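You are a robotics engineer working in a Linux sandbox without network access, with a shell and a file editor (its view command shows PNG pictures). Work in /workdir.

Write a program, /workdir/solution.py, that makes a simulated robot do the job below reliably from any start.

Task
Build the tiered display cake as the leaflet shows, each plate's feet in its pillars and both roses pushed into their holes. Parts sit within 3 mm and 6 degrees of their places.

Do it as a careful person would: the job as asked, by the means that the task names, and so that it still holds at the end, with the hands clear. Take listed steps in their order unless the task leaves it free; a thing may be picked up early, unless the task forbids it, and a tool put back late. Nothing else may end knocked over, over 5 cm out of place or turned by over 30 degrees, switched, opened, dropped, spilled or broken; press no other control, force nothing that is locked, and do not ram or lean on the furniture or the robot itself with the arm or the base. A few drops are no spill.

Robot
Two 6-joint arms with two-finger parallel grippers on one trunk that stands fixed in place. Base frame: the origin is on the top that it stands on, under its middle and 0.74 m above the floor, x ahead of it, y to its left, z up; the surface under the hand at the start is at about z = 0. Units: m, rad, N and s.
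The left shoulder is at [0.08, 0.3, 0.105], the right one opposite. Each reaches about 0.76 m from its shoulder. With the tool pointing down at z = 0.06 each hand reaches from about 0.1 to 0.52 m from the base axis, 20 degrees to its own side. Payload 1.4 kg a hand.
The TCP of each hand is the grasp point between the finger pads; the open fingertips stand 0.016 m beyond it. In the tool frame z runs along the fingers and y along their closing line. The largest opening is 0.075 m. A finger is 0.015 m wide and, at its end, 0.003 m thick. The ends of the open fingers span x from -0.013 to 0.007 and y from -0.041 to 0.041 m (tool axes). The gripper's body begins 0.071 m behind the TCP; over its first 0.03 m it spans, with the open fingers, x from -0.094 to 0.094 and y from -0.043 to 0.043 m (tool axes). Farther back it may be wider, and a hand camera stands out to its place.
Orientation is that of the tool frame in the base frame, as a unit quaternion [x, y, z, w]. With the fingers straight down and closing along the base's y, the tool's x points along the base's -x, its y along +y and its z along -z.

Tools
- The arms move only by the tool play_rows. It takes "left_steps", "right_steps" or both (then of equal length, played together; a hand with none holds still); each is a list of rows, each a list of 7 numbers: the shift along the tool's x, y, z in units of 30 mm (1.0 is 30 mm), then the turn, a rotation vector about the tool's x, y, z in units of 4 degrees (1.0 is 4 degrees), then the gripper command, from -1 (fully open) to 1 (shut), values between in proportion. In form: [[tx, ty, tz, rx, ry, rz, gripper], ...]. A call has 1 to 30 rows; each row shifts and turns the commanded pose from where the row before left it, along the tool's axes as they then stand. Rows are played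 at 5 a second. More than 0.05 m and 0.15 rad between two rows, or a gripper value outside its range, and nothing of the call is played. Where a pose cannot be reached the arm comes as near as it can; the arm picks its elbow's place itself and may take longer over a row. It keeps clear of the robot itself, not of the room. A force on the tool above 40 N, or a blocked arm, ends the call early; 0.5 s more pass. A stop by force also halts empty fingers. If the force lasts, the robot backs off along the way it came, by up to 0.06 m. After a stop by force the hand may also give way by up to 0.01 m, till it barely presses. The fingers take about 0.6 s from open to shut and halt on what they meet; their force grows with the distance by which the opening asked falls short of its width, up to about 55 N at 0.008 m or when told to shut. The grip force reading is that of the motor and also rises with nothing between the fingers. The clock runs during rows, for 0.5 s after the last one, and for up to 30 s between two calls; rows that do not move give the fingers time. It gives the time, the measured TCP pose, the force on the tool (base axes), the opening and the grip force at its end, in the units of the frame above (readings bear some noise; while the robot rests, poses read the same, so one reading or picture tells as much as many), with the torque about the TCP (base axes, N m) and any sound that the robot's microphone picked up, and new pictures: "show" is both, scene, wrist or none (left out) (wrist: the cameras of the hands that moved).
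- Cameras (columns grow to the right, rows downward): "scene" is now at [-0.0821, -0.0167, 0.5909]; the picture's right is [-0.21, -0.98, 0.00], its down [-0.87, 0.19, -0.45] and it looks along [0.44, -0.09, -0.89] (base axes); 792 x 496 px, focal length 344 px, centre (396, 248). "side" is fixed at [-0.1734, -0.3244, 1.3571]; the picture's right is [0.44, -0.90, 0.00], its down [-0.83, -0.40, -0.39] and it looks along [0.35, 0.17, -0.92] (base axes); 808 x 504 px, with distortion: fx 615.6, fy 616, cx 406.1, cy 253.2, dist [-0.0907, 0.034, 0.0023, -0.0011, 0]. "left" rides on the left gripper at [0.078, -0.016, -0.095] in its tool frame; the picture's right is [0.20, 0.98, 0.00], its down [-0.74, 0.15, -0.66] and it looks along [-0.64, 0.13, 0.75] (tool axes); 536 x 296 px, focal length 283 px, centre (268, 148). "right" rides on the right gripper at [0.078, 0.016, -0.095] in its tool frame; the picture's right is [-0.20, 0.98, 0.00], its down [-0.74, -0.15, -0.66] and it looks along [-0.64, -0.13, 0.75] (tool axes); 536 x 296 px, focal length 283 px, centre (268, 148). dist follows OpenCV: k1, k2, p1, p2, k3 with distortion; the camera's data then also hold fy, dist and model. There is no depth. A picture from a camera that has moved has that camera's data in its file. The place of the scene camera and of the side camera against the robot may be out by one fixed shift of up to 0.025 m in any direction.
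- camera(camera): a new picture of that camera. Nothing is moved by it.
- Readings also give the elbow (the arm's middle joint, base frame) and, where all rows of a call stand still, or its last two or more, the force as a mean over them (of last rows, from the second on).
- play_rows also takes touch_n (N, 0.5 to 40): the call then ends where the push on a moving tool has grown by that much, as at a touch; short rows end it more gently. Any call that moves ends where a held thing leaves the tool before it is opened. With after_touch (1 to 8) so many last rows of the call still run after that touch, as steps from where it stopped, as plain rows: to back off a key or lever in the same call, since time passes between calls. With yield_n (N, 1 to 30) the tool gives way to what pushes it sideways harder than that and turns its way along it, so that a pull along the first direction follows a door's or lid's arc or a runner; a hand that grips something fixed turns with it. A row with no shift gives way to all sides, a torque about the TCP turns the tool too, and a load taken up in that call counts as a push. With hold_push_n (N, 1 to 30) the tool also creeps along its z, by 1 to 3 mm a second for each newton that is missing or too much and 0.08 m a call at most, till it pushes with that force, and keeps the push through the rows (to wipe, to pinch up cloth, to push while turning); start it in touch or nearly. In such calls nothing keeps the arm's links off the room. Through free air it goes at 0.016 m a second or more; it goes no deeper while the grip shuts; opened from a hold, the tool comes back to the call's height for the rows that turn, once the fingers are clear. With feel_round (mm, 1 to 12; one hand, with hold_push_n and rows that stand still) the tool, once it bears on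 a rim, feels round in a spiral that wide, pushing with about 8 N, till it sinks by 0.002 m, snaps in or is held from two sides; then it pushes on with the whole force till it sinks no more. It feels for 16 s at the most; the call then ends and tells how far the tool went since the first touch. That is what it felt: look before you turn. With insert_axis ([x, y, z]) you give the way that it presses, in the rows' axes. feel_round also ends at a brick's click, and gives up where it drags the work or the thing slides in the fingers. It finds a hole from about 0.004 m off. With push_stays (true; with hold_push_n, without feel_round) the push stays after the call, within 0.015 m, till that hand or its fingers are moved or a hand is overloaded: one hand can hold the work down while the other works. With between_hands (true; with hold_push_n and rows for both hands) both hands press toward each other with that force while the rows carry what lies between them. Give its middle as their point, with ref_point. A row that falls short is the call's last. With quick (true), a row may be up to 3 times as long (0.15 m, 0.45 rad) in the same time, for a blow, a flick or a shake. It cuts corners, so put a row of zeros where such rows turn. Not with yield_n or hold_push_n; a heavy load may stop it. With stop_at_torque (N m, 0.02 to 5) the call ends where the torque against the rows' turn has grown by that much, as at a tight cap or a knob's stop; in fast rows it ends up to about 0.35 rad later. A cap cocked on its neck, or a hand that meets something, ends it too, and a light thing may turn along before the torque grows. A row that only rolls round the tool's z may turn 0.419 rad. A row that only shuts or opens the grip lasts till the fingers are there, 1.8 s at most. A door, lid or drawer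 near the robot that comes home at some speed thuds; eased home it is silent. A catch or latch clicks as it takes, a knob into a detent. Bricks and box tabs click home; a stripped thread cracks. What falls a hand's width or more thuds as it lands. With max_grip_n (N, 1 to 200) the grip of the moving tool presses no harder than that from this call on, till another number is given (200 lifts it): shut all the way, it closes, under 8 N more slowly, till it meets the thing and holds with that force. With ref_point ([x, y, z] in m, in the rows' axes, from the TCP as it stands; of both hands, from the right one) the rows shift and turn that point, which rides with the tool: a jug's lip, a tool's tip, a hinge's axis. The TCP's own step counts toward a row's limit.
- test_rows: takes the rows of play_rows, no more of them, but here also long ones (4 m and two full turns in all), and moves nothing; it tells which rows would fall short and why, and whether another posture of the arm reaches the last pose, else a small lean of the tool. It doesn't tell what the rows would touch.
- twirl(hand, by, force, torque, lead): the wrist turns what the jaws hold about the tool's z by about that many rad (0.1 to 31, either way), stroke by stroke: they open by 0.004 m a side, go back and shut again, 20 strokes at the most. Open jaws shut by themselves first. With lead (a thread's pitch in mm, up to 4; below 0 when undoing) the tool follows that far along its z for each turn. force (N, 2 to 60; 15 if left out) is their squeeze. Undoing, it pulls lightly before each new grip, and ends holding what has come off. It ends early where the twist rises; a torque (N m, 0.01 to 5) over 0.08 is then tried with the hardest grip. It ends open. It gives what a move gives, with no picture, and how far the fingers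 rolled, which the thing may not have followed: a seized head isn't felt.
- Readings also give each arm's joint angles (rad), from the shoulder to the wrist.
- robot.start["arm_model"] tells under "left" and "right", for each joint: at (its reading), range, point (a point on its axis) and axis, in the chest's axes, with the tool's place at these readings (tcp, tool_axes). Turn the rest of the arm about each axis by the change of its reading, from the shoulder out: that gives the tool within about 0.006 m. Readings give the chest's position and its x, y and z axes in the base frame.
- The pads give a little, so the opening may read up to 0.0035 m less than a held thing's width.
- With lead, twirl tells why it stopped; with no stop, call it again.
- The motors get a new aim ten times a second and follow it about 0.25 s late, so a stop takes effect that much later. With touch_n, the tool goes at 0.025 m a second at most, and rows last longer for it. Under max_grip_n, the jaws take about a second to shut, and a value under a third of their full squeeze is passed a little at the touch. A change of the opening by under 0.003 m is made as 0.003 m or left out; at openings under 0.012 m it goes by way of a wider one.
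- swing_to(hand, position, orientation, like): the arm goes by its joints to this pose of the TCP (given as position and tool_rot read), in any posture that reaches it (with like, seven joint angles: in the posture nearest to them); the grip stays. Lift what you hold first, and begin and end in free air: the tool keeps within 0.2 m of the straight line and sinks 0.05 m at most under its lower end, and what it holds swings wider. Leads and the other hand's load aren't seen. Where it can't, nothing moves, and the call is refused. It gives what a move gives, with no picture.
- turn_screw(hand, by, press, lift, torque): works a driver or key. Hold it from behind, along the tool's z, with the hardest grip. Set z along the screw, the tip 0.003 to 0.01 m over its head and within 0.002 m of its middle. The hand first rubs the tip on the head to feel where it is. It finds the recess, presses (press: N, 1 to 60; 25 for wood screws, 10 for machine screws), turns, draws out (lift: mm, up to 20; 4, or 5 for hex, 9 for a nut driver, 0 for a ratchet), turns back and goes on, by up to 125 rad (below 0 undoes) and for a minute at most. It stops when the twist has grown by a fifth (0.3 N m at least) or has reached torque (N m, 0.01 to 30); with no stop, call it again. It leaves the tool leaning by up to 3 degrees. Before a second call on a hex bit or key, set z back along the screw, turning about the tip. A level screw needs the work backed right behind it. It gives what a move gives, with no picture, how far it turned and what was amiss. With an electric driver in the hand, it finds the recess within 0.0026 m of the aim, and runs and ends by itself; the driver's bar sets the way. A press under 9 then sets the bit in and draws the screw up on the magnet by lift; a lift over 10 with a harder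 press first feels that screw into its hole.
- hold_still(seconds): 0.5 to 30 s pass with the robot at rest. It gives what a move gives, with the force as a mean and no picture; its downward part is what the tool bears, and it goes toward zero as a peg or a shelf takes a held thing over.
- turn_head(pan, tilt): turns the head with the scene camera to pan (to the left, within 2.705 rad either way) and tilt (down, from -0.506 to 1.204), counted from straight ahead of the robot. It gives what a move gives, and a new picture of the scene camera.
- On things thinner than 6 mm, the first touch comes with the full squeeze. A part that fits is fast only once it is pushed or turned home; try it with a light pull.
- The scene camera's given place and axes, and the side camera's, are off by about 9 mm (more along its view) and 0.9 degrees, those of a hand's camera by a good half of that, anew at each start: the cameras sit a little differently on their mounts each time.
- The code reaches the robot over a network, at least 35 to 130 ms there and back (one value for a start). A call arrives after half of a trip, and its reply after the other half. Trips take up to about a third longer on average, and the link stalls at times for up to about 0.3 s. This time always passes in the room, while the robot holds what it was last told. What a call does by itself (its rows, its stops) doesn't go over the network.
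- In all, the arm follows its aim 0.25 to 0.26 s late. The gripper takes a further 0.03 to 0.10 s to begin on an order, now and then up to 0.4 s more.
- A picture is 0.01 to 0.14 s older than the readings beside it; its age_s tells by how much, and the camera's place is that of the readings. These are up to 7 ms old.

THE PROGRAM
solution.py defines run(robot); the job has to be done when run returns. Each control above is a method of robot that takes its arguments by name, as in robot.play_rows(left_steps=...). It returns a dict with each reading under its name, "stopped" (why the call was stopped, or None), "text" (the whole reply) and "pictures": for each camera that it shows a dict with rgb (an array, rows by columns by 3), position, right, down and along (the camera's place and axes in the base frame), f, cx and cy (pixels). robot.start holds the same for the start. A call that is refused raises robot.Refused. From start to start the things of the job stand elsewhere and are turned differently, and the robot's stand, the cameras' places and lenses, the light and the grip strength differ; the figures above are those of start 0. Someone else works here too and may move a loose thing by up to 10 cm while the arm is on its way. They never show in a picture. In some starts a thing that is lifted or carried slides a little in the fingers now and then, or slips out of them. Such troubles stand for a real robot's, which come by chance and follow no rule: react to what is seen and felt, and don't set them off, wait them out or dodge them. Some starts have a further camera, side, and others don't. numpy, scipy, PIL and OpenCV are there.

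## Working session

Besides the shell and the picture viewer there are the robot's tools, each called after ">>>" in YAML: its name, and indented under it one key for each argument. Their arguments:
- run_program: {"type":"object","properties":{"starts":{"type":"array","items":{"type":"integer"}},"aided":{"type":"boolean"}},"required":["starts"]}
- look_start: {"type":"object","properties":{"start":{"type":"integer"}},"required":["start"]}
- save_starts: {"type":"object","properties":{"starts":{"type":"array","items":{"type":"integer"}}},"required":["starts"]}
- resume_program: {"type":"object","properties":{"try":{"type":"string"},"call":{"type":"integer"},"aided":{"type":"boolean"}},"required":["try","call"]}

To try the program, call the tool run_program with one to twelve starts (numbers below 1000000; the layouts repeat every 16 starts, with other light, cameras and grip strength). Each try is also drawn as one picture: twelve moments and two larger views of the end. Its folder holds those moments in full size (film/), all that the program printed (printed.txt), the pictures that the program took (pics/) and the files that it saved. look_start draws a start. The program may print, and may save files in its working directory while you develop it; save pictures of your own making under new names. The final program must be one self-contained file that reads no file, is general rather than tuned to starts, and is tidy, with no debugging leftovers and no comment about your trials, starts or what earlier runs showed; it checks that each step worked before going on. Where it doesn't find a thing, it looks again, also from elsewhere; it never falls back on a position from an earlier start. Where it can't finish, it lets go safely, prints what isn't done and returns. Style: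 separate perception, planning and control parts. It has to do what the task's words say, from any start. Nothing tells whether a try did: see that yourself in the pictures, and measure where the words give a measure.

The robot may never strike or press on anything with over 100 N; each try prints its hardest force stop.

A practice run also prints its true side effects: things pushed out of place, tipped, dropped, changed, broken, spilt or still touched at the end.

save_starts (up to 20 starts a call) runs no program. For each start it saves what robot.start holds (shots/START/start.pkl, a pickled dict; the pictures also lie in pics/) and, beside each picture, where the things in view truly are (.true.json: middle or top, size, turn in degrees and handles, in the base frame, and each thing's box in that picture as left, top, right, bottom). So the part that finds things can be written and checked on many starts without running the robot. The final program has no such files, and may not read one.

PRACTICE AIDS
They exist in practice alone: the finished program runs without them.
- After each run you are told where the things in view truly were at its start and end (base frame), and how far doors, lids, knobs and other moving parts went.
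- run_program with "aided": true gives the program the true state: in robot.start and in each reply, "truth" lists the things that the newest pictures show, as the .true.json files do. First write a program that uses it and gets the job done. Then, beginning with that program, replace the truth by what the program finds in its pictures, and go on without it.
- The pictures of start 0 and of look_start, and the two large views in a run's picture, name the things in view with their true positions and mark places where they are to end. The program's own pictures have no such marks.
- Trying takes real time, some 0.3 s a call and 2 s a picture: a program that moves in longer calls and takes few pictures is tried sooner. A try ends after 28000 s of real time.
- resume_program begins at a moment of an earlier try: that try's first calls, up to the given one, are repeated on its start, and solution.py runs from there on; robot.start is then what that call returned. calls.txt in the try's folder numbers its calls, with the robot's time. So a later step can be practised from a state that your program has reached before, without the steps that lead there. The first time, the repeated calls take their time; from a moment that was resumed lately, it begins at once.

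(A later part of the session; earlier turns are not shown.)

```bash
cd /workdir && for f in runs/04[4-9]*/log.txt runs/05*/log.txt; do awk -v r=$(basename $(dirname $f)) '/checkpoint/{name=$4 $5} /lowered/{s=sprintf("%.1f",$3*1000)} /pressed/{s=s sprintf(" %.1f",$4*1000); F=$3; on=1} /check </{if(on && name~/rose/){match($0,/> \[[^]]*\]/); print r,name,F"N:",s,substr($0,RSTART,RLENGTH)}; on=0}' $f; done
```

```text
044_start62 pinkrose 16N: 7.0 6.9 4.6 0.9 0.2 > [0.9652 1.9941 1.0355]
044_start62 pinkrose 24N: 1.8 1.6 1.1 -1.0 -1.6 -2.0 -5.0 > [ 0.2616 -0.2157  1.633 ]
044_start62 redrose 16N: 11.3 9.8 7.6 3.7 -3.6 > [0.7707 0.3075 1.7565]
044_start63 pinkrose 16N: 10.3 9.5 6.5 2.8 -3.2 > [0.4409 0.9468 1.5331]
044_start63 redrose 12N: 10.9 8.7 3.1 -4.2 > [0.6108 0.5312 0.7489]
044_start64 pinkrose 20N: 7.3 7.4 6.4 0.9 -0.2 -0.4 > [0.3855 0.1852 1.9395]
044_start64 redrose 16N: 10.3 9.5 6.9 -0.3 -4.7 > [0.3992 0.388  1.952 ]
044_start65 pinkrose 24N: 9.2 9.2 8.4 6.9 4.1 -0.4 -1.1 > [0.7905 0.3311 1.0804]
044_start65 redrose 20N: 10.9 9.9 7.7 4.6 -2.4 -7.8 > [ 0.7219 -0.0078  3.6229]
044_start66 pinkrose 24N: 8.1 8.1 7.3 5.2 1.8 -1.8 -3.7 > [0.4057 0.0032 1.7681]
044_start66 redrose 20N: 11.5 10.8 8.4 5.3 -0.5 -7.4 > [1.0004 0.5458 1.499 ]
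044_start67 pinkrose 20N: 7.2 7.0 5.5 2.6 -2.1 -3.0 > [0.6414 0.4503 1.1388]
044_start67 redrose 16N: 10.9 9.5 7.1 3.4 -4.9 > [0.8752 0.5245 1.5638]
044_start68 pinkrose 20N: 9.2 8.7 6.7 3.7 -2.1 -3.5 > [0.4249 0.2225 0.7428]
044_start68 redrose 16N: 10.4 9.4 6.6 2.3 -2.8 > [ 0.5627 -0.2845  3.697 ]
044_start69 pinkrose 20N: 7.0 6.9 6.1 3.2 -1.2 -2.2 > [1.2554 0.4647 4.063 ]
044_start69 redrose 20N: 11.6 10.7 8.2 4.2 0.0 -7.0 > [2.2178 0.8182 4.5298]
044_start70 pinkrose 28N: 8.1 8.3 7.5 6.0 2.2 -1.1 -2.3 -4.8 > [0.8104 0.075  1.4853]
044_start70 redrose 20N: 11.0 9.9 7.6 4.0 -2.5 -8.3 > [ 0.6162 -0.035   2.0314]
044_start71 pinkrose 16N: 8.6 8.2 5.1 0.6 -2.8 > [0.1775 0.0679 1.071 ]
044_start71 redrose 16N: 10.0 8.6 4.7 -1.6 -4.1 > [0.3938 0.2053 0.6091]
044_start72 pinkrose 16N: 9.7 9.2 5.6 1.3 -4.2 > [0.2165 0.2645 1.8627]
044_start72 redrose 16N: 11.6 9.3 4.9 0.0 -6.2 > [0.8138 0.5571 0.3609]
044_start73 pinkrose 20N: 7.6 7.4 6.2 4.0 -1.4 -2.1 > [0.5643 0.0811 1.2911]
044_start73 redrose 16N: 10.8 10.3 7.6 4.0 -3.0 > [0.8796 0.9085 1.6848]
046_start66 redrose 20N: 11.1 10.7 8.7 5.5 1.9 -5.8 > [1.6707 0.4493 3.2781]
048_start74 pinkrose 20N: 9.9 9.5 8.0 4.8 -1.0 -3.5 > [0.1412 0.1579 3.416 ]
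048_start82 pinkrose 20N: 8.1 7.9 6.6 4.3 -0.6 -1.1 > [1.0257 0.2904 1.8869]
048_start82 redrose 16N: 10.8 9.7 6.7 2.1 -3.8 > [0.2581 0.0019 2.3805]
048_start83 pinkrose 20N: 7.0 6.8 6.0 3.1 -1.8 -2.8 > [0.6427 0.2703 1.3844]
048_start83 redrose 20N: 11.0 10.3 7.9 4.5 -0.6 -8.0 > [0.3746 0.2122 1.222 ]
049_start11 pinkrose 20N: 9.2 8.8 5.9 0.4 -2.0 -3.5 > [0.4333 0.392  2.7825]
049_start11 redrose 16N: 10.6 9.9 6.6 3.0 -3.2 > [0.6401 0.3543 1.7456]
049_start5 pinkrose 24N: 7.8 7.9 6.9 4.0 -0.6 -1.8 -5.0 > [1.7445 0.4658 3.4776]
049_start5 redrose 16N: 10.6 9.8 7.0 3.7 -3.9 > [1.2712 0.3228 4.2533]
049_start7 pinkrose 16N: 11.9 9.1 6.1 -0.6 -1.5 > [0.4402 0.4804 3.5079]
049_start7 redrose 12N: 10.5 9.4 5.2 -3.0 > [1.0004 0.3096 0.3501]
049_start74 pinkrose 20N: 9.7 9.0 6.5 3.6 -2.1 -3.6 > [0.5801 0.0745 0.8235]
049_start74 redrose 16N: 10.9 9.9 7.2 3.3 -3.2 > [0.9517 0.6145 1.5625]
052_start100 pinkrose 20N: 8.2 7.7 6.0 1.7 -2.1 -3.1 > [0.6044 0.2652 1.2304]
052_start100 redrose 16N: 10.2 9.1 5.5 -2.0 -4.9 > [ 1.2678 -0.2435  5.3741]
052_start101 pinkrose 24N: 9.2 9.1 8.2 6.2 2.5 -0.9 -3.8 > [0.3949 0.4909 1.0688]
052_start101 redrose 16N: 11.5 10.5 7.9 4.5 -2.6 > [1.7128 2.5907 3.2127]
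052_start101 redrose 12N: 2.1 1.5 -0.4 -2.8 > [1.3389 2.3011 2.1951]
052_start101 redrose 12N: 2.3 1.7 0.4 -2.9 > [0.7064 1.7413 2.5865]
052_start89 pinkrose 24N: 9.6 9.5 7.6 5.5 0.8 -1.6 -3.4 > [0.4962 0.4974 2.2703]
052_start89 redrose 20N: 11.7 11.0 8.8 5.5 -0.5 -7.2 > [0.1779 0.5906 0.9788]
052_start92 pinkrose 20N: 8.1 7.8 6.9 4.4 -1.2 -2.7 > [0.6755 0.2137 2.389 ]
052_start92 redrose 16N: 10.1 9.0 6.2 -2.0 -4.9 > [0.6807 0.24   3.1114]
052_start94 pinkrose 24N: 7.5 7.7 7.3 5.4 2.1 -1.5 -4.6 > [0.3984 0.4231 2.4372]
052_start94 redrose 16N: 11.8 10.4 7.2 3.0 -4.5 > [1.2379 0.9918 1.1616]
052_start96 pinkrose 16N: 6.2 6.3 6.0 0.8 -0.1 > [0.1296 0.5248 2.5542]
052_start96 redrose 20N: 11.1 9.8 7.0 3.3 -2.4 -7.7 > [0.686  0.6524 0.2842]
052_start97 pinkrose 20N: 6.9 6.9 6.7 3.7 -0.4 -0.8 > [1.3703 0.6031 1.0846]
052_start97 redrose 16N: 11.3 10.2 7.0 1.5 -2.7 > [0.6988 0.1938 3.3335]
052_start98 pinkrose 24N: 7.7 7.7 7.2 5.5 1.1 -1.5 -3.6 > [0.5978 0.2065 1.0963]
052_start98 redrose 20N: 11.2 10.8 8.3 4.9 -2.5 -7.9 > [1.0695 0.0456 6.7491]
052_start99 pinkrose 20N: 7.8 7.6 6.6 3.4 -1.8 -2.7 > [0.7204 0.3099 1.4676]
052_start99 redrose 16N: 10.1 8.8 5.8 0.2 -5.3 > [ 0.559  -0.0481  4.0842]
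```

```bash
cd /workdir && ls && wc -l src/*.py && cmp solution.py dev/final_C.py && echo same
```

```text
dev
pics
runs
shots
solution.py
src
start0
   244 src/a_geometry.py
   214 src/b_shapes.py
   241 src/c_view.py
   165 src/d_find.py
   124 src/e_calibrate.py
   170 src/f_space.py
   315 src/g_plan.py
   230 src/h_control.py
   327 src/i_scene.py
   416 src/j_job.py
  2446 total
same
```

```bash
cd /workdir && cat src/j_job.py
```

```text
@dataclass(eq=False)
class Step:
    """One part, the tier that carries it, and its place on that tier."""
    name: str
    shape: Turned
    base: Turned
    place: np.ndarray


TOLERANCE = np.array([3 * MM, 3 * MM, 6 * DEG])
FAR_FIRST = [3, 0, 2, 1]
LEAFLET_STEPS = [
    Step("pink rose", ROSE, BOTTOM, BOTTOM.holes[4]),
    *(Step("tall pillar", TALL, BOTTOM, hole) for hole in BOTTOM.holes[FAR_FIRST]),
    Step("middle tier", MIDDLE, BOTTOM, UP * (BOTTOM.top + TALL.top)),
    *(Step("short pillar", SHORT, MIDDLE, hole) for hole in MIDDLE.holes[FAR_FIRST]),
    Step("top tier", TOP, MIDDLE, UP * (MIDDLE.top + SHORT.top)),
    Step("red rose", ROSE, TOP, TOP.holes[0])]


class Fitting:
    """Carries out one step: takes the part, brings it over its seat, sets it in and checks it."""

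    ATTEMPTS = 16

    def __init__(self, bench, number):
        self.bench, self.rig, self.step = bench, bench.rig, LEAFLET_STEPS[number]
        self.name, self.shape, self.is_tier = self.step.name, self.step.shape, self.step.shape in STANDS
        self.wanted = [step.name for step in LEAFLET_STEPS[number:] if step.shape not in STANDS]
        self.first_on_base = LEAFLET_STEPS[number - 1].shape is self.step.base
        self.last_known, self.attempts = bench.tiers.get(self.shape), iter(range(self.ATTEMPTS))
        self.released = self.fallen = self.seat_in_doubt = False
        self.passed_over, self.base_missed, self.pushes, self.cameras = 0, 0, 0, []

    @property
    def base(self):
        return self.bench.tiers[self.step.base]

    @property
    def seat(self):
        return self.base.frame @ shift(self.step.place)

    def miss(self, part):
        """How a part is off its seat: the distance across, the height and the angle."""
        way = gap(seated_pose(part, self.seat), part.frame)
        return np.array([norm(way[:2]), way[2], norm(way[3:])])

    @property
    def limits(self):
        """The miss that is let pass: less than the tolerance, as long as another try may do better."""
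        if self.shape is ROSE:
            return TOLERANCE * np.minimum(np.array([0.8, 0.4, 0.75]) + 0.2 * max(self.pushes - 1, 0), 1.0)
        return TOLERANCE * [0.8, 0.8, 0.35 if self.is_tier else 0.75]

    def is_stuck_in(self, part):
        """Whether a rose's stem may be in its tight hole, so that lifting the rose would lift the tier."""
        tip = part.at(UP * self.shape.bottom) - self.seat[:3, 3]
        return self.shape is ROSE and norm(tip[:2]) < 3.5 * MM and tip[2] < 2.5 * MM and self.miss(part)[2] < 20 * DEG

    @property
    def stuck(self):
        """Whether the pictures plainly showed a rose part of the way in its hole."""
        return bool(self.last_known) and self.last_known.score > 0.4 and self.is_stuck_in(self.last_known)

    def space_for(self, hand, width, load=None):
        model, other = self.rig.arm(hand).model, self.rig.arm(other_hand(hand)).model
        return Space(model, self.bench.besides(self.last_known), bulk_of(other, parked(other)), width, load)

    def delivery(self):
        seat = nearest_turn(self.seat, self.last_known.frame) if self.is_tier else self.seat
        return Delivery(self.shape, seat, self.space_for)

    def carry_out(self):
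        """True once the part sits in its place; False if the tier of the step before has to be checked again."""
        for arm in self.rig.arms:
            arm.model.shunned.clear()
        self.bench.futile = []
        for attempt in self.attempts:
            self.bench.unrest = min(0.7 * attempt, 2.0)
            step_back = self.first_on_base and self.base_missed > 1
            try:
                self.recover(afresh=step_back or attempt % 4 == 3)
                if step_back:
                    self.base_missed = 0
                    return False
                if not self.released:
                    self.deliver()
                self.check()
                return True
            except self.rig.mishaps as setback:
                print(f"{self.name}: {setback}")
                note("SETBACK", setback, '' if isinstance(setback, Setback) else traceback.format_exc())  #D
        raise Setback(f"the {self.name} could not be put in place")

    def deliver(self):
        arm = next((arm for arm in self.rig.arms if arm.load), None) or self.pick()
        if not self.is_stuck_in(arm.held):
            arm = self.bring(arm)
            self.line_up(arm)
        self.push_home(arm)

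    # ---- After a setback ----

    def recover(self, afresh=False):
        """Opens the hands that hold nothing, draws the hands back, and notes where a part was lost."""
        for arm in self.rig.arms:
            other = self.rig.other(arm)
            if arm.load and not arm.holds and not other.holds:
                self.last_known, self.fallen, self.cameras = arm.held, True, []
                self.released = (self.miss(arm.held)[:2] < [0.01, 0.06]).all()
            if arm.load and (other.holds or not arm.holds or self.is_stuck_in(arm.held)):
                if self.is_stuck_in(arm.held):
                    self.last_known, self.released = arm.held, True
                arm.open(released_width(arm.load))
            with suppress(Blocked):
                arm.withdraw()
            if arm.load and afresh and not self.is_tier:
                self.set_down(arm)
        if self.seat_in_doubt:
            self.seat_in_doubt, self.cameras = False, []
            self.bench.follow_cake()
        if afresh:
            self.cameras = []
            self.bench.weed_out(self.last_known)

    def set_down(self, arm):
        """Lays a small part on the table; rests a tier on its stand or else on its pillars."""
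        if self.is_tier:
            rests = self.bench.furniture[STANDS[self.shape]].frame @ pose(turn(2, np.arange(0, 90, 10) * DEG))
            moves = (Delivery(self.shape, rest, self.space_for).seating(arm.hand, arm.load)
                     for rest in [*rests, self.seat])
            move = next(filter(None, moves), None)
        else:
            move = setting_down(self.space_for(arm.hand, arm.width, arm.load), arm.hand)
        if not move:
            raise Setback("there is no way to put it down")
        self.approach(move).glide(move.tool, 0.004)
        self.last_known = self.bench.remember(arm.held)
        self.let_go(arm, arm.tool[:3, :3] @ leaving(arm.load) if self.is_tier else move.away)

    # ---- Taking the part ----

    def find(self):
        bench, clues = self.bench, CLUES_ON_CAKE.get(self.shape)
        if self.is_tier:
            return bench.locate_tier(self.last_known)
        if self.stuck:
            return self.last_known, []
        if self.fallen:
            spot = self.last_known.centre - UP * backdrop(self.last_known.centre, DOWN, bench.fixtures)[0]
            view = bench.look_down(spot, (0.24, 0.28))
            bench.take_stock(view, 0.45, clues if bench.on_a_tier(self.last_known) else CLUES)
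        known = sum(part.name == self.name for part in bench.loose)
        if known < (self.wanted.count(self.name) if self.fallen or self.passed_over else 1):
            bench.search([name for name in self.wanted if name == self.name], clues)
        self.fallen = False
        return bench.locate(self.name, self.passed_over)

    def approach(self, move, share=1.0):
        arm = self.rig.arm(move.hand)
        if not arm.load:
            arm.open(move.opening)
        self.bench.go(arm, arm.model.solve(move.before(share)))
        arm.settle(move.before(share), 1.5 * MM)
        arm.way_out = move.before(share)
        return arm

    def close_on(self, arm, move, part):
        with suppress(Blocked):
            arm.reach(move.before(0.5), tolerance=1.2 * MM)
            arm.reach(move.tool, tolerance=1 * MM)
        if norm(gap(arm.tool, move.tool)[:3]) > 5 * MM:
            raise Blocked(f"the {arm.hand} hand cannot get to it")
        note("closing", gap(arm.tool, move.tool) * ([1e3] * 3 + [57.3] * 3))  #D
        arm.grip(200 if self.is_tier or self.pushes else 30)
        load = part.moved(inverse(arm.tool))
        arm.load = between_pads(load)
        note("gripped", arm.width)  #D
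        if not 0.35 * held_width(load) < arm.width < held_width(load) + 6 * MM:
            arm.model.shunned.append(arm.q)
            arm.open(move.opening)
            raise Setback(f"the {arm.hand} hand did not get hold of it")

    def pick(self):
        bench = self.bench
        part, views = self.find()
        self.last_known = part
        move = self.delivery().picking(part)
        if not move:
            self.passed_over += 1
            raise Setback("no hand can take it where it lies")
        note("pick", move.hand, move.cost, move.opening, move.tool[:3, 2], (inverse(move.tool) @ part.frame)[:3, 2:].T.ravel())  #D
        arm = self.approach(move)
        view, others = bench.look(None if self.is_tier else arm), bench.besides(part)
        seen = fit(part, [view.doubted(3 * MM) if self.is_tier else view] + views, resting_belief(part), others)
        score = fit(seen, [view], near(seen.frame, (2 if self.is_tier else 0.5) * MM, 1 * DEG), others, (3, 2)).score
        note("hover", seen, score, true_near(seen.centre), view=view, things=[seen], others=others)  #D
        if Outline(seen, view, others).share > 0.2 and (score < 0.3 or norm(seen.centre - part.centre) > 7 * MM):
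            part.score = 0.0
            raise Setback("it is no longer where it was")
        if not self.is_tier and not self.stuck:
            move.tool = seen.frame @ inverse(part.frame) @ move.tool
            part = bench.remember(seen, part)
        self.close_on(arm, move, part)
        bench.forget(part)
        if self.is_tier:
            bench.loose = [other for other in bench.loose if self.shape.distance(part.local(other.centre)) > 0.01]
            arm.bear(WEIGHTS[self.shape])
            arm.way_out = shift(0.025 * UP) @ move.tool
            arm.reach(arm.way_out, 0.004, tolerance=2 * MM)
        elif not self.is_stuck_in(part):
            arm.withdraw()
        return arm

    # ---- Bringing it to its seat ----

    def study_load(self, arm, views):
        """Finds how the part lies in the hand, and tells whether the views show it."""
        if not arm.holds:
            raise Setback(f"it slipped out of the {arm.hand} hand")
        seen = find_held(arm.held, arm.tool, views, self.bench.things)
        note("held", seen, gap(arm.held.frame, seen.frame) * ([1e3] * 3 + [57.3] * 3), true_near(seen.centre), seen.scores.round(2), view=views, things=[seen], others=self.bench.things)  #D
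        from_outside = [norm(view.eye - (arm.tool @ arm.model.mount)[:3, 3]) > 0.02 for view in views]
        shown = seen.score > 0.25 and not (seen.scores[from_outside] < 0.25).all()
        if shown:
            arm.load = seen.moved(inverse(arm.tool))
        return shown

    def study_over_seat(self, arm, views):
        anchored = [self.bench.anchored(view, self.base) for view in views]
        if not any(anchored):
            self.seat_in_doubt, self.base_missed = True, self.base_missed + 1
            raise Setback(f"the {TIER_NAMES[self.step.base]} is not seen where it was")
        if not self.study_load(arm, [exact or view.doubted() for exact, view in zip(anchored, views)]):
            raise Setback("the pictures do not show how it lies in the hand")

    def bring(self, arm):
        """Gets the part over its seat, in the sight of the other hand; gives the arm that then holds it."""
        delivery = self.delivery()
        for _ in range(8):
            move, planned = delivery.onward(arm.hand, arm.load), arm.load
            if not move:
                break
            note("onward", move.hand, move.cost, move.offer is not None, move.tool[:3, 2], move.tool[:3, 3])  #D
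            if move.offer is not None:
                arm = self.hand_over(arm, move)
                continue
            self.approach(move)
            self.study_over_seat(arm, self.views_of_load(arm))
            if as_planned(planned, arm.load):
                return arm
        raise Setback("there is no way to its seat")

    def views_of_load(self, arm):
        """Pictures of the held part from different sides. The cameras that took the last ones stay there."""
        held, observer = arm.held, self.rig.other(arm)
        views = [] if self.is_tier else [self.bench.look(arm)]
        self.cameras, wanted = [None] + [arm] * len(views), inspections(held)
        telling = [view for view in views if self.shape is not ROSE and view.frame[2, 2] < -0.3]
        for target, ranges, elevations, sights, keep_low in wanted[len(telling):]:
            with suppress(Blocked):
                views.append(self.bench.watch(target, ranges, elevations, sights,
                                              view_dislike(held, keep_low, telling, self.bench.tiers)))
                telling.append(views[-1])
                self.cameras[0] = observer
        return views if self.cameras[0] else views + [self.bench.look()]

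    def hand_over(self, giver, move):
        self.bench.go(giver, giver.model.solve(move.offer))
        giver.settle(move.offer, 1.5 * MM)
        planned = giver.load.moved(move.offer)
        views = [view.doubted() for view in self.views_of_load(giver)]
        if not self.study_load(giver, views):
            giver.model.shunned.append(giver.q)
            raise Setback("the pictures do not show how it lies in the hand")
        if not as_planned(planned, giver.held):
            return giver
        grasp = inverse(planned.frame) @ move.tool
        move.tool = giver.held.frame @ grasp
        taker, offered = self.approach(move, 1.3), giver.held
        self.study_load(giver, [self.bench.look(taker), self.bench.look(giver).doubted()])
        if not as_planned(offered, giver.held):
            return giver
        move.tool = giver.held.frame @ grasp
        self.close_on(taker, move, giver.held)
        if self.is_tier:
            taker.bear(giver.weight)
        taker.way_out = None
        self.let_go(giver, giver.tool[:3, :3] @ leaving(giver.load) * 1.3)
        return taker

    @staticmethod
    def let_go(arm, away):
        was_loaded, spot = arm.weight, arm.tool
        if was_loaded:
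            arm.bear(0.0)
        arm.way_out = shift(away) @ spot
        arm.open(released_width(arm.load))
        if was_loaded:
            arm.settle(spot, 3 * MM)
        arm.withdraw()

    # ---- Setting it in ----

    def tool_over_seat(self, arm, height=0.0):
        return shift(height * UP) @ seated_pose(arm.held, self.seat) @ inverse(arm.load.frame)

    def hover(self, arm, clear, tolerance=0.7 * MM):
        """Brings the tip of the peg, or the feet, to some height over the seat."""
        def entered():
            return self.is_stuck_in(arm.held)

        if not entered():
            arm.reach(self.tool_over_seat(arm, clear - self.shape.bottom), 0.004, until=entered,
                      point=arm.load.at(UP * self.shape.bottom), tolerance=tolerance * np.array([1, 1, 3]))

    def line_up(self, arm):
        """Aims the part at its seat until the pictures show it right over it."""
        clear = (8 if self.shape is ROSE else 4) * MM
        self.hover(arm, clear + 6 * MM, 1.4 * MM)
        for _ in range(3):
            self.hover(arm, clear)
            if self.is_stuck_in(arm.held):
                return
            expected = arm.held.centre
            self.study_over_seat(arm, [self.bench.look(camera) for camera in self.cameras])
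            if norm(arm.held.centre - expected) > 2.5 * MM:
                self.study_over_seat(arm, self.views_of_load(arm))
            aside, askew = norm((arm.held.at(UP * self.shape.bottom) - self.seat[:3, 3])[:2]), self.miss(arm.held)[2]
            note("aimed", aside * 1e3, askew * 57.3)  #D
            if aside < 1.3 * MM and askew < (1.2 if self.is_tier else 2.5) * DEG:
                break
        if self.shape is ROSE:
            self.hover(arm, 4 * MM)

    def push_home(self, arm):
        """Lowers the part into its seat, pushes until it sinks no further, and lets go."""
        home, depth = self.tool_over_seat(arm), -self.shape.bottom
        arm.way_out = self.tool_over_seat(arm, 0.035)
        arm.glide(home, 0.003)
        heights = [np.inf, self.miss(arm.held)[1]]
        note("lowered", heights[-1], gap(arm.tool, home) * ([1e3] * 3 + [57.3] * 3))  #D
        for force in (4, 8, 12, 16, 20, 24, 28, 32) if self.shape is ROSE else (2, 4, 6):
            at_rest = self.shape is not ROSE or force > 16 + 8 * self.pushes and heights[-2] - heights[-1] < 1 * MM
            missed_hole = force > 8 and heights[-1] > depth - 2 * MM
            if missed_hole or at_rest and heights[-1] < 1 * MM or heights[-1] < -2.5 * MM:
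                break
            arm.press(home, force)
            heights.append(self.miss(arm.held)[1])
            note("pressed", force, heights[-1], gap(arm.tool, home) * ([1e3] * 3 + [57.3] * 3))  #D
        if heights[-1] > (0.27 if self.shape in (TALL, SHORT) else 0.55) * depth:
            self.seat_in_doubt = True
            raise Setback("it does not go into its seat")
        arm.press(arm.tool, arm.weight)
        self.last_known, self.released = arm.held, True
        self.pushes += self.shape is ROSE
        if self.step.base is TOP:
            self.straighten_cake(arm)
        self.let_go(arm, arm.tool[:3, :3] @ leaving(arm.load) if self.is_tier else 0.035 * UP)

    def straighten_cake(self, arm):
        """The pillars have some play, so a push may leave the cake leaning. Sets it upright by the held part."""
        tier, others = self.base, self.bench.besides(self.base) + [arm.held]
        for _ in range(3):
            views = [self.bench.look(camera) for camera in self.cameras] or self.views_of_load(arm)
            seen = fit(tier, [view.doubted() for view in views],
                       near(tier.frame, [3 * MM, 3 * MM, 0.5 * MM], 0.3 * DEG), others)
            lean = (seen.centre - tier.centre) * [1, 1, 0]
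            note("lean", lean * 1e3, seen.score, true_near(seen.centre), view=views, things=[seen], others=others)  #D
            if seen.score < 0.4 or not 1.2 * MM < norm(lean) < 5 * MM:
                break
            arm.reach(shift(-lean) @ arm.tool, tolerance=0.5 * MM)

    def check(self):
        """Makes sure that the part sits in its seat; in doubt, by pictures from further sides."""
        bench = self.bench
        placed = replace(self.last_known, frame=seated_pose(self.last_known, self.seat))
        self.last_known = bench.remember(placed, self.last_known)
        views, self.cameras = [bench.look(camera) for camera in self.cameras], []
        for further in range(3):
            if further or not views:
                target, ranges, elevations, sights, keep_low = inspections(placed)[0]
                views.append(bench.watch(target, ranges, elevations, sights[sights[:, 2] >= self.seat[2, 3] - 1 * MM],
                                         view_dislike(placed, keep_low, views, bench.tiers), [placed]))
            seen = fit(placed, [bench.anchored(view, self.base) or view.doubted() for view in views],
                       near(placed.frame, 2 * MM, 3 * DEG), bench.besides(placed), (8, 5, 3, 2))
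            note("check", seen, self.miss(seen) * [1e3, 1e3, 57.3], true_near(seen.centre), seen.scores.round(2), view=views, things=[seen], others=bench.besides(placed))  #D
            if seen.score > 0.33 and (np.abs(self.miss(seen)) < self.limits).all():
                return bench.build_in(placed)
        self.last_known, self.released, self.fallen = bench.remember(seen, placed), False, True
        raise Setback("it does not sit in its place")


def run(robot):
    bench, fittings, done = Bench(Rig(robot)), [], 0
    bench, done = restore(bench, done)  #D
    try:
        if bench.head is None:  #D
         bench.explore()
         bench.search([step.name for step in LEAFLET_STEPS if step.shape not in STANDS])
        fittings = [Fitting(bench, number) for number in range(len(LEAFLET_STEPS))]
        for earlier in fittings[:done]: earlier.released = True  #D
        while done < len(fittings):
            checkpoint(bench, done, LEAFLET_STEPS[done].name)  #D
            done += 1 if fittings[done].carry_out() else -1
    except bench.rig.mishaps as failure:
        print(f"Giving up: {failure}. Not in place: {', '.join(step.name for step in LEAFLET_STEPS[done:])}.")
    for arm in sorted(bench.rig.arms, key=lambda arm: not arm.holds):
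        with suppress(*bench.rig.mishaps):
            if arm.load:
                fittings[done].recover()
            if arm.holds:
                fittings[done].set_down(arm)
            bench.park(arm)
```

```bash
cd /workdir && cat src/e_calibrate.py src/h_control.py
```

```text
def end_to_end(load):
    return load.shape in (TALL, SHORT) and abs(load.axis[1]) > 0.7


def between_pads(load):
    """A part as closing fingers leave it: centred between them and squared up by them."""
    is_tier = load.shape in STANDS
    axis = unit(load.axis * ([0, 1, 0] if is_tier or end_to_end(load) else [1, 0, 1]))
    turned, pinched = rot(np.cross(load.axis, axis)) @ load.frame[:3, :3], 2 * MM * UP if is_tier else load.shape.middle
    return replace(load, frame=pose(turned, load.at(pinched) * [1, 0, 1]) @ shift(-pinched))


def likely_slips(part, tool, views, others, swivels):
    """For each swivel of a part between the pads, the slide along them at which the views' colours suit it best."""
    slides = MM * np.c_[tuple(grid(range(-12, 13, 2), [-1.5, 0, 1.5], range(-16, 25, 2)))] @ tool[:3, :3].T
    for swivel in swivels:
        turned, marks = part.moved(tool @ pose(turn(1, swivel)) @ inverse(tool)), -200 * norm(slides)
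        for view in views:
            outline = Outline(turned, view, others, spacing=5)
            step = max(1.6, 1.2 * MM / view.pixel_size(part.centre))
            marks += (outline.agreement(view.project(outline.points[:, None] + slides), step) - 0.2).sum(0)
        yield replace(turned.moved(shift(slides[marks.argmax()])), score=marks.max())


def is_credible(slipped, tool, views):
    """Whether the views bear out a slip. A small part must be seen from its side, and still be between the fingers."""
    shape, shown = slipped.shape, slipped.scores > 0.3
    if shape in STANDS:
        return shown.any()
    axis = apply(inverse(tool), slipped.at(np.linspace(shape.bottom, shape.top, 20)[:, None] * UP))
    edges = ArmModel.hand_solids(0.0)[0, 1:5]
    pinched = (axis @ edges[:, :3].T - edges[:, 3]).max(1).min() < 0.4 * shape.radius
    from_aside = [abs(unit(view.eye - slipped.centre) @ slipped.axis) < 0.85 for view in views]
    return pinched and shown.sum() >= 2 and shown[from_aside].any()


def find_held(part, tool, views, others):
    """The pose of a part in a hand, where it may have slid or swivelled."""
    is_tier = part.shape in STANDS
    spread = (2 * MM, 2 * DEG) if is_tier else (MM * np.array([2, 1.5, 2]), DEG * np.array([2, 4, 2]), tool[:3, :3])

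    def refined(guess):
        return fit(guess, views, near(guess.frame, *spread), others, (8, 5, 3, 2))

    guesses = sorted(likely_slips(part, tool, views, others, np.linspace(-1, 1, 11) * (15 if is_tier else 35) * DEG),
                     key=lambda guess: -guess.score)
    unmoved, slips = refined(part), [slip for slip in map(refined, guesses[:4]) if is_credible(slip, tool, views)]
    slipped = max(slips, key=lambda slip: slip.support, default=unmoved)
    return slipped if slipped.support > 1.1 * unmoved.support + 5 and slipped.score > unmoved.score else unmoved


def find_fingertips(pictures, expected):
    """The pixels of both fingertips, near those expected: the ends of what is dark in all of a hand's pictures."""
    zoom, light = 4, np.mean([colour[..., 1] for colour in pictures], 0)
    around = cv2.blur(cv2.morphologyEx(light, cv2.MORPH_CLOSE, np.ones((45, 45), np.uint8)), (9, 9))
    dark = cv2.resize(light / around, None, fx=zoom, fy=zoom) < 0.56
    rows, columns = ((np.arange(count) + 0.5) / zoom - 0.5 for count in dark.shape)
    across = unit(expected[0] - expected[1])
    upward, tips = np.array([across[1], -across[0]]), []
    for guess in expected:
        labels, count = ndimage.label(dark & (np.hypot(columns - guess[0], rows[:, None] - guess[1]) < 50))
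        if not count:
            return None
        row, column = np.nonzero(labels == np.argmax(np.bincount(labels[labels > 0])))
        finger = np.c_[columns[column], rows[row]]
        height = finger @ upward
        tips.append(finger[height > height.max() - 2].mean(0) + upward)
    return np.array(tips)


class Calibration:
    """Finds the errors of each arm's readings and camera mount from its pictures of the tiers, which stand level."""

    SPREAD = np.r_[[20 * MM] * 3, DEG * np.array([0.4, 1.5, 0.4, 0.3, 0.6, 0.3, 3, 2, 2]),
                   [5 * MM] * 3, [0.5 * DEG] * 3, [0.4] * 3]

    def __init__(self, models, homes):
        """homes: for each arm, a read pose at which the read position is nearly true."""
        self.models, self.homes, self.mounts = models, homes, [model.mount for model in models]
        self.reset()

    def reset(self):
        self.first_guesses, self.marks, self.tips = {}, {}, {}
        self.sightings = {model: [] for model in self.models}
        self.values = np.zeros(len(self.models) * len(self.SPREAD))
        self.errors(self.values)

    def mark(self, tier):
        self.first_guesses[tier.shape] = self.marks[tier.shape] = tier
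        self.values = np.r_[self.values, 0, 0, 0]

    def add(self, model, read_pose, lag, view, tier):
        to_camera = np.kron(np.eye(2), view.frame[:3, :3].T)
        covariance = to_camera @ tier.covariance @ to_camera.T + np.diag(np.repeat([0.4 * MM, 0.1 * DEG], 3) ** 2)
        self.sightings[model].append(
            (read_pose, lag, tier.shape, inverse(view.frame) @ tier.frame,
             np.linalg.inv(np.linalg.cholesky(covariance))))

    def errors(self, values):
        """Applies the values to the models, and tells how badly they then explain what was seen."""
        of_arms, of_marks = np.split(values, [len(self.models) * len(self.SPREAD)])
        for tier, (x, y, yaw) in zip(self.first_guesses.values(), 0.03 * of_marks.reshape(-1, 3)):
            self.marks[tier.shape] = replace(tier, frame=nudge(tier.frame, np.r_[x, y, 0, 0, 0, yaw]))
        errors = []
        for model, home, mount, x in zip(self.models, self.homes, self.mounts,
                                         of_arms.reshape(len(self.models), -1) * self.SPREAD):
            model.skew, model.mount = nudge(home, x[:6]) @ inverse(home), nudge(mount, x[12:18])
            model.offsets, model.softness = x[6:12], 1 + x[18:]
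            errors.append(gap(home, model.tool(model.true_joints(model.motors(home))))[:3] / (2 * MM))
            if self.sightings[model]:
                read_poses, lags, shapes, seen, scale = map(np.array, zip(*self.sightings[model]))
                cameras = model.tool(model.true_joints(np.nan_to_num(model.motors(read_poses)) + lags)) @ model.mount
                expected = inverse(cameras) @ np.array([self.marks[shape].frame for shape in shapes])
                errors += list(np.einsum("nij,nj->ni", scale, gap(seen, expected)))
            if model in self.tips:
                view, width, pixels = self.tips[model]
                errors += list((view.placed(model.mount).project(model.fingertips(width)) - pixels) / 0.7)
        return np.r_[values, 3 * np.arcsinh(np.concatenate(errors) / 3)]

    def solve(self):
        self.values = least_squares(self.errors, self.values, ftol=1e-3).x
        return float(np.sqrt(np.mean(self.errors(self.values)[len(self.values):] ** 2)))


# ======================================================================================
# Control
# ======================================================================================

class Setback(Exception):
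    """A step did not go as planned; the job looks again and tries anew."""


class Blocked(Setback):
    """An arm could not get to where it was sent, but touched nothing."""


class Arm:
    """Moves one arm through rows, and corrects the lag of its soft joints by the readings."""

    FRICTION = DEG * np.array([0.2, 0.45, 0.35, 0.4, 0.5, 0.4])
    USUAL_LEAD = DEG * np.array([0, -0.3, -0.4, -0.3, 0, 0])
    WAIST_PLAY = np.array([0.002, 0, 0, 0, 0, 0])

    def __init__(self, rig, hand):
        self.rig, self.hand, self.model = rig, hand, ArmModel(hand)
        self.first_picture = rig.robot.start["pictures"][hand]
        self.model.mount = inverse(self.read_pose) @ picture_frame(self.first_picture)
        self.command = self.last_pose = self.read_pose
        self.heading, self.lag, self.lead = np.zeros((3, 6))
        self.opening = self.width
        self.load, self.weight, self.way_out = None, 0.0, None

    def read(self, name):
        return np.array(self.rig.reading[f"{self.hand}_{name}"])

    @property
    def read_pose(self):
        return pose(Rotation.from_quat(self.read("tool_rot")).as_matrix(), self.read("position"))

    def follow(self):
        """Takes in a new reading. No weight loads the waist, so it trails its motor by the gears' play."""
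        before, now = self.model.motors(np.array([self.last_pose, self.read_pose]))
        self.lag, self.last_pose = np.clip(self.lag + before - now, -self.WAIST_PLAY, self.WAIST_PLAY), self.read_pose

    @property
    def q(self):
        return self.model.true_joints(self.model.motors(self.read_pose) + self.lag)

    @property
    def aim(self):
        return self.model.motors(self.command) + self.model.offsets

    @property
    def tool(self):
        return self.model.tool(self.q)

    @property
    def width(self):
        return float(self.read("width"))

    @property
    def held(self):
        return self.load.moved(self.tool)

    @property
    def holds(self):
        return bool(self.load) and self.width > (1.5 if self.load.shape in STANDS else 4) * MM

    def anchor(self):
        """Makes the robot's commanded pose and this arm's idea of it one and the same."""
        note("anchoring", self.hand, np.degrees(self.aim - self.aim_for(self.q)).round(1), self.weight)  #D
        self.weight *= self.holds
        self.command = self.model.as_read(self.aim_for(self.q))
        with suppress(self.rig.robot.Refused):
            self.rig.take(self.rig.robot.swing_to(
                hand=self.hand, position=self.command[:3, 3].tolist(), like=self.read("joint angles").tolist(),
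                orientation=Rotation.from_matrix(self.command[:3, :3]).as_quat().tolist()))

    def play(self, corners, pace=0.01, rest=0, **options):
        """Goes through the joint corners at up to pace metres a row, and then rests for some rows."""
        aims = [self.aim]
        for corner in corners:
            steps = gap(*(self.model.tool(np.linspace(aims[-1], corner, 21))[part] for part in (np.s_[:-1], np.s_[1:])))
            length = 20 * max(norm(steps[:, :3]).max(), norm(steps[:, 3:]).max() / 4)
            change = corner - aims[-1]
            self.heading = np.where(np.abs(change) > 1e-4, np.sign(change), self.heading)
            aims += list(np.linspace(aims[-1], corner, 2 + int(length / pace))[1:])
        aims += [aims[-1]] * rest
        tools = self.model.as_read(np.array(aims))
        steps = gap(np.eye(4), inverse(tools[:-1]) @ tools[1:]) / np.repeat([0.03, 4 * DEG], 3)
        rows = np.c_[steps, np.full(len(steps), np.clip(1 - 2 * self.opening / WIDEST, -1, 1))].round(9)
        for first in range(0, len(rows), 30):
            options[f"{self.hand}_steps"] = rows[first:first + 30].tolist()
            self.rig.take(self.rig.robot.play_rows(**options))
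            stopped = self.rig.reading["stopped"]
            if stopped or "out of reach" in self.rig.reading["text"]:
                self.anchor()
                self.model.shunned.append(self.q)
                message = f"the {self.hand} arm's move ended early: {stopped or 'out of reach'}"
                raise Setback(message) if stopped else Blocked(message)
            self.command = tools[:first + 31][-1]

    def aim_for(self, q, force=0.0):
        """The command that holds the arm in a posture while its load bears down on something with a force."""
        if not self.load:
            return q + self.lead
        point = apply(self.model.tool(q), self.load.centre[None])[..., 0, :]
        return q + self.lead + yielding(self.model, q, point, (self.weight - force) * UP)

    def learn_lead(self):
        """At rest in free air, notes how far the command is ahead of the arm, and the load's share in that."""
        if self.weight:
            sag = (self.aim_for(self.q) - self.aim_for(self.q, 1.0)) / self.FRICTION
            unusual = (self.lead + self.aim - self.aim_for(self.q) - self.USUAL_LEAD) / self.FRICTION
            self.weight = float(np.clip(self.weight + sag @ unusual / (sag @ sag + 3), 0.3, 6))
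        self.lead = np.clip(self.lead + self.aim - self.aim_for(self.q), -5 * self.FRICTION, 5 * self.FRICTION)

    def travel(self, space, goal, pace=0.03):
        corners = space.route(self.q, goal) or space.route(self.q, goal, margin=0.008)
        if not corners:
            raise Blocked(f"the {self.hand} arm has no clear way")
        eased, self.lead, self.way_out = [], self.USUAL_LEAD, None
        for start, end in zip([self.q] + corners, corners):
            share = min(0.2, 0.03 / max(np.abs(end - start).max(), 1e-6))
            eased += [start + k * (end - start) for k in (share, 0.5, 1 - 2 * share, 1 - 0.5 * share, 1)]
        self.play(self.aim_for(np.array(eased)), pace, rest=1)
        if (np.abs(self.aim - self.aim_for(self.q)) > 3.5 * self.FRICTION).any():
            self.anchor()
        self.learn_lead()

    def glide(self, goal, pace=0.008):
        """Moves the tool along a straight line. Friction changes sides in the joints that turn back."""
        start = self.tool
        way = gap(start, goal)
        count = 1 + int(max(norm(way[:3]), norm(way[3:]) / 4) / pace)
        q = self.model.solve(np.array([nudge(start, way * n / count) for n in range(1, count + 1)]))
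        if not (self.model.slack(q) > -0.02).all():
            self.model.shunned.append(self.q)
            raise Blocked(f"a straight move of the {self.hand} arm leaves its reach")
        turning_back = np.clip((self.q - q) * self.heading, 0, self.FRICTION)
        self.play(self.aim_for(q) - self.heading * turning_back, 1.5 * pace, rest=1)

    @property
    def held_back(self):
        """Whether the tool is so far behind its command that it must be leaning on something."""
        return norm(gap(*self.model.tool(np.array([self.aim_for(self.q), self.aim])))[:3]) > 0.013

    def settle(self, goal, tolerance=0.5 * MM, point=np.zeros(3), until=lambda: False):
        """Corrects the command until the tool, and above all a point on it, rests at the goal."""
        q = self.model.solve(goal)
        for gain in (1.0, 0.9, 0.7, 0.6, 0.5, 0.5):
            miss = gap(self.tool @ shift(point), goal @ shift(point))
            settled = max(norm(miss[:3] / tolerance), norm(miss[3:] / tolerance) / 20) < 1
            if self.held_back or until():
                return
            if settled or norm(miss[:3]) > 0.025 or not np.isfinite(q).all():
                break
            change = np.where(np.abs(q - self.q) > 0.03 * DEG, q - self.q, 0)
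            self.play([self.aim + gain * (change - self.heading * self.FRICTION * (change * self.heading < 0))], rest=1)
        self.learn_lead()

    def reach(self, goal, pace=0.008, **settling):
        self.glide(goal, pace)
        self.settle(goal, **settling)

    def withdraw(self):
        """Goes back along the straight line by which the hand went in among things, as far as it reaches."""
        if self.way_out is not None:
            ends = [nudge(self.tool, share * gap(self.tool, self.way_out)) for share in (1.0, 0.8, 0.6)]
            self.glide(next((end for end in ends if self.model.slack(self.model.solve(end)) > -0.02), ends[-1]), 0.006)
        self.way_out = None

    def press(self, goal, force):
        """Pushes the load straight down with a force, on the upright line through the goal."""
        q = self.model.solve(shift(UP * (self.tool[2, 3] - goal[2, 3] - 1 * MM)) @ goal)
        self.play([self.aim_for(q if np.isfinite(q).all() else self.q, force)], rest=2)

    def bear(self, weight):
        """Takes the load's weight over, or hands it back, without moving."""
        self.weight = weight
        self.play([self.aim_for(self.q)], rest=1)

    def open(self, width=WIDEST):
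        self.opening, self.load, self.weight = width, None, 0.0
        if abs(self.width - width) > 2 * MM:
            self.play([], rest=2, max_grip_n=200)

    def grip(self, force):
        self.opening = 0.0
        self.play([], rest=4, max_grip_n=force)


def picture_frame(picture):
    axes = np.c_[picture["right"], picture["down"], picture["along"]]
    return pose(Rotation.from_matrix(axes).as_matrix(), picture["position"])


class Rig:
    """The robot: its two arms and its cameras."""

    def __init__(self, robot):
        self.robot, self.reading = robot, robot.start
        self.left, self.right = self.arms = [Arm(self, hand) for hand in HANDS]
        self.balances = {name: View(robot.start["pictures"][name], None, None).table_balance()
                         for name in HANDS + ("scene",)}

    @property
    def mishaps(self):
        """What ends an attempt: a setback, a refused call, or figures that do not work out."""
        return Setback, self.robot.Refused, ValueError

    def take(self, reading):
        self.reading = reading
        for arm in self.arms:
            arm.follow()

    def arm(self, hand):
        return self.arms[HANDS.index(hand)]

    def other(self, arm):
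        return self.right if arm is self.left else self.left

    def turn_head(self, aside):
        pan, tilt = self.robot.start["head pan, tilt"]
        self.robot.turn_head(pan=pan + aside, tilt=tilt)

    def look(self, arm=None):
        """A new view from an arm's camera, or from the head's."""
        name = arm.hand if arm else "scene"
        picture = self.robot.camera(camera=name)["pictures"][name]
        frame = arm.tool @ arm.model.mount if arm else picture_frame(picture)
        return View(picture, frame, Bulk([(a.model, a.q, a.width) for a in self.arms]), self.balances[name])
```

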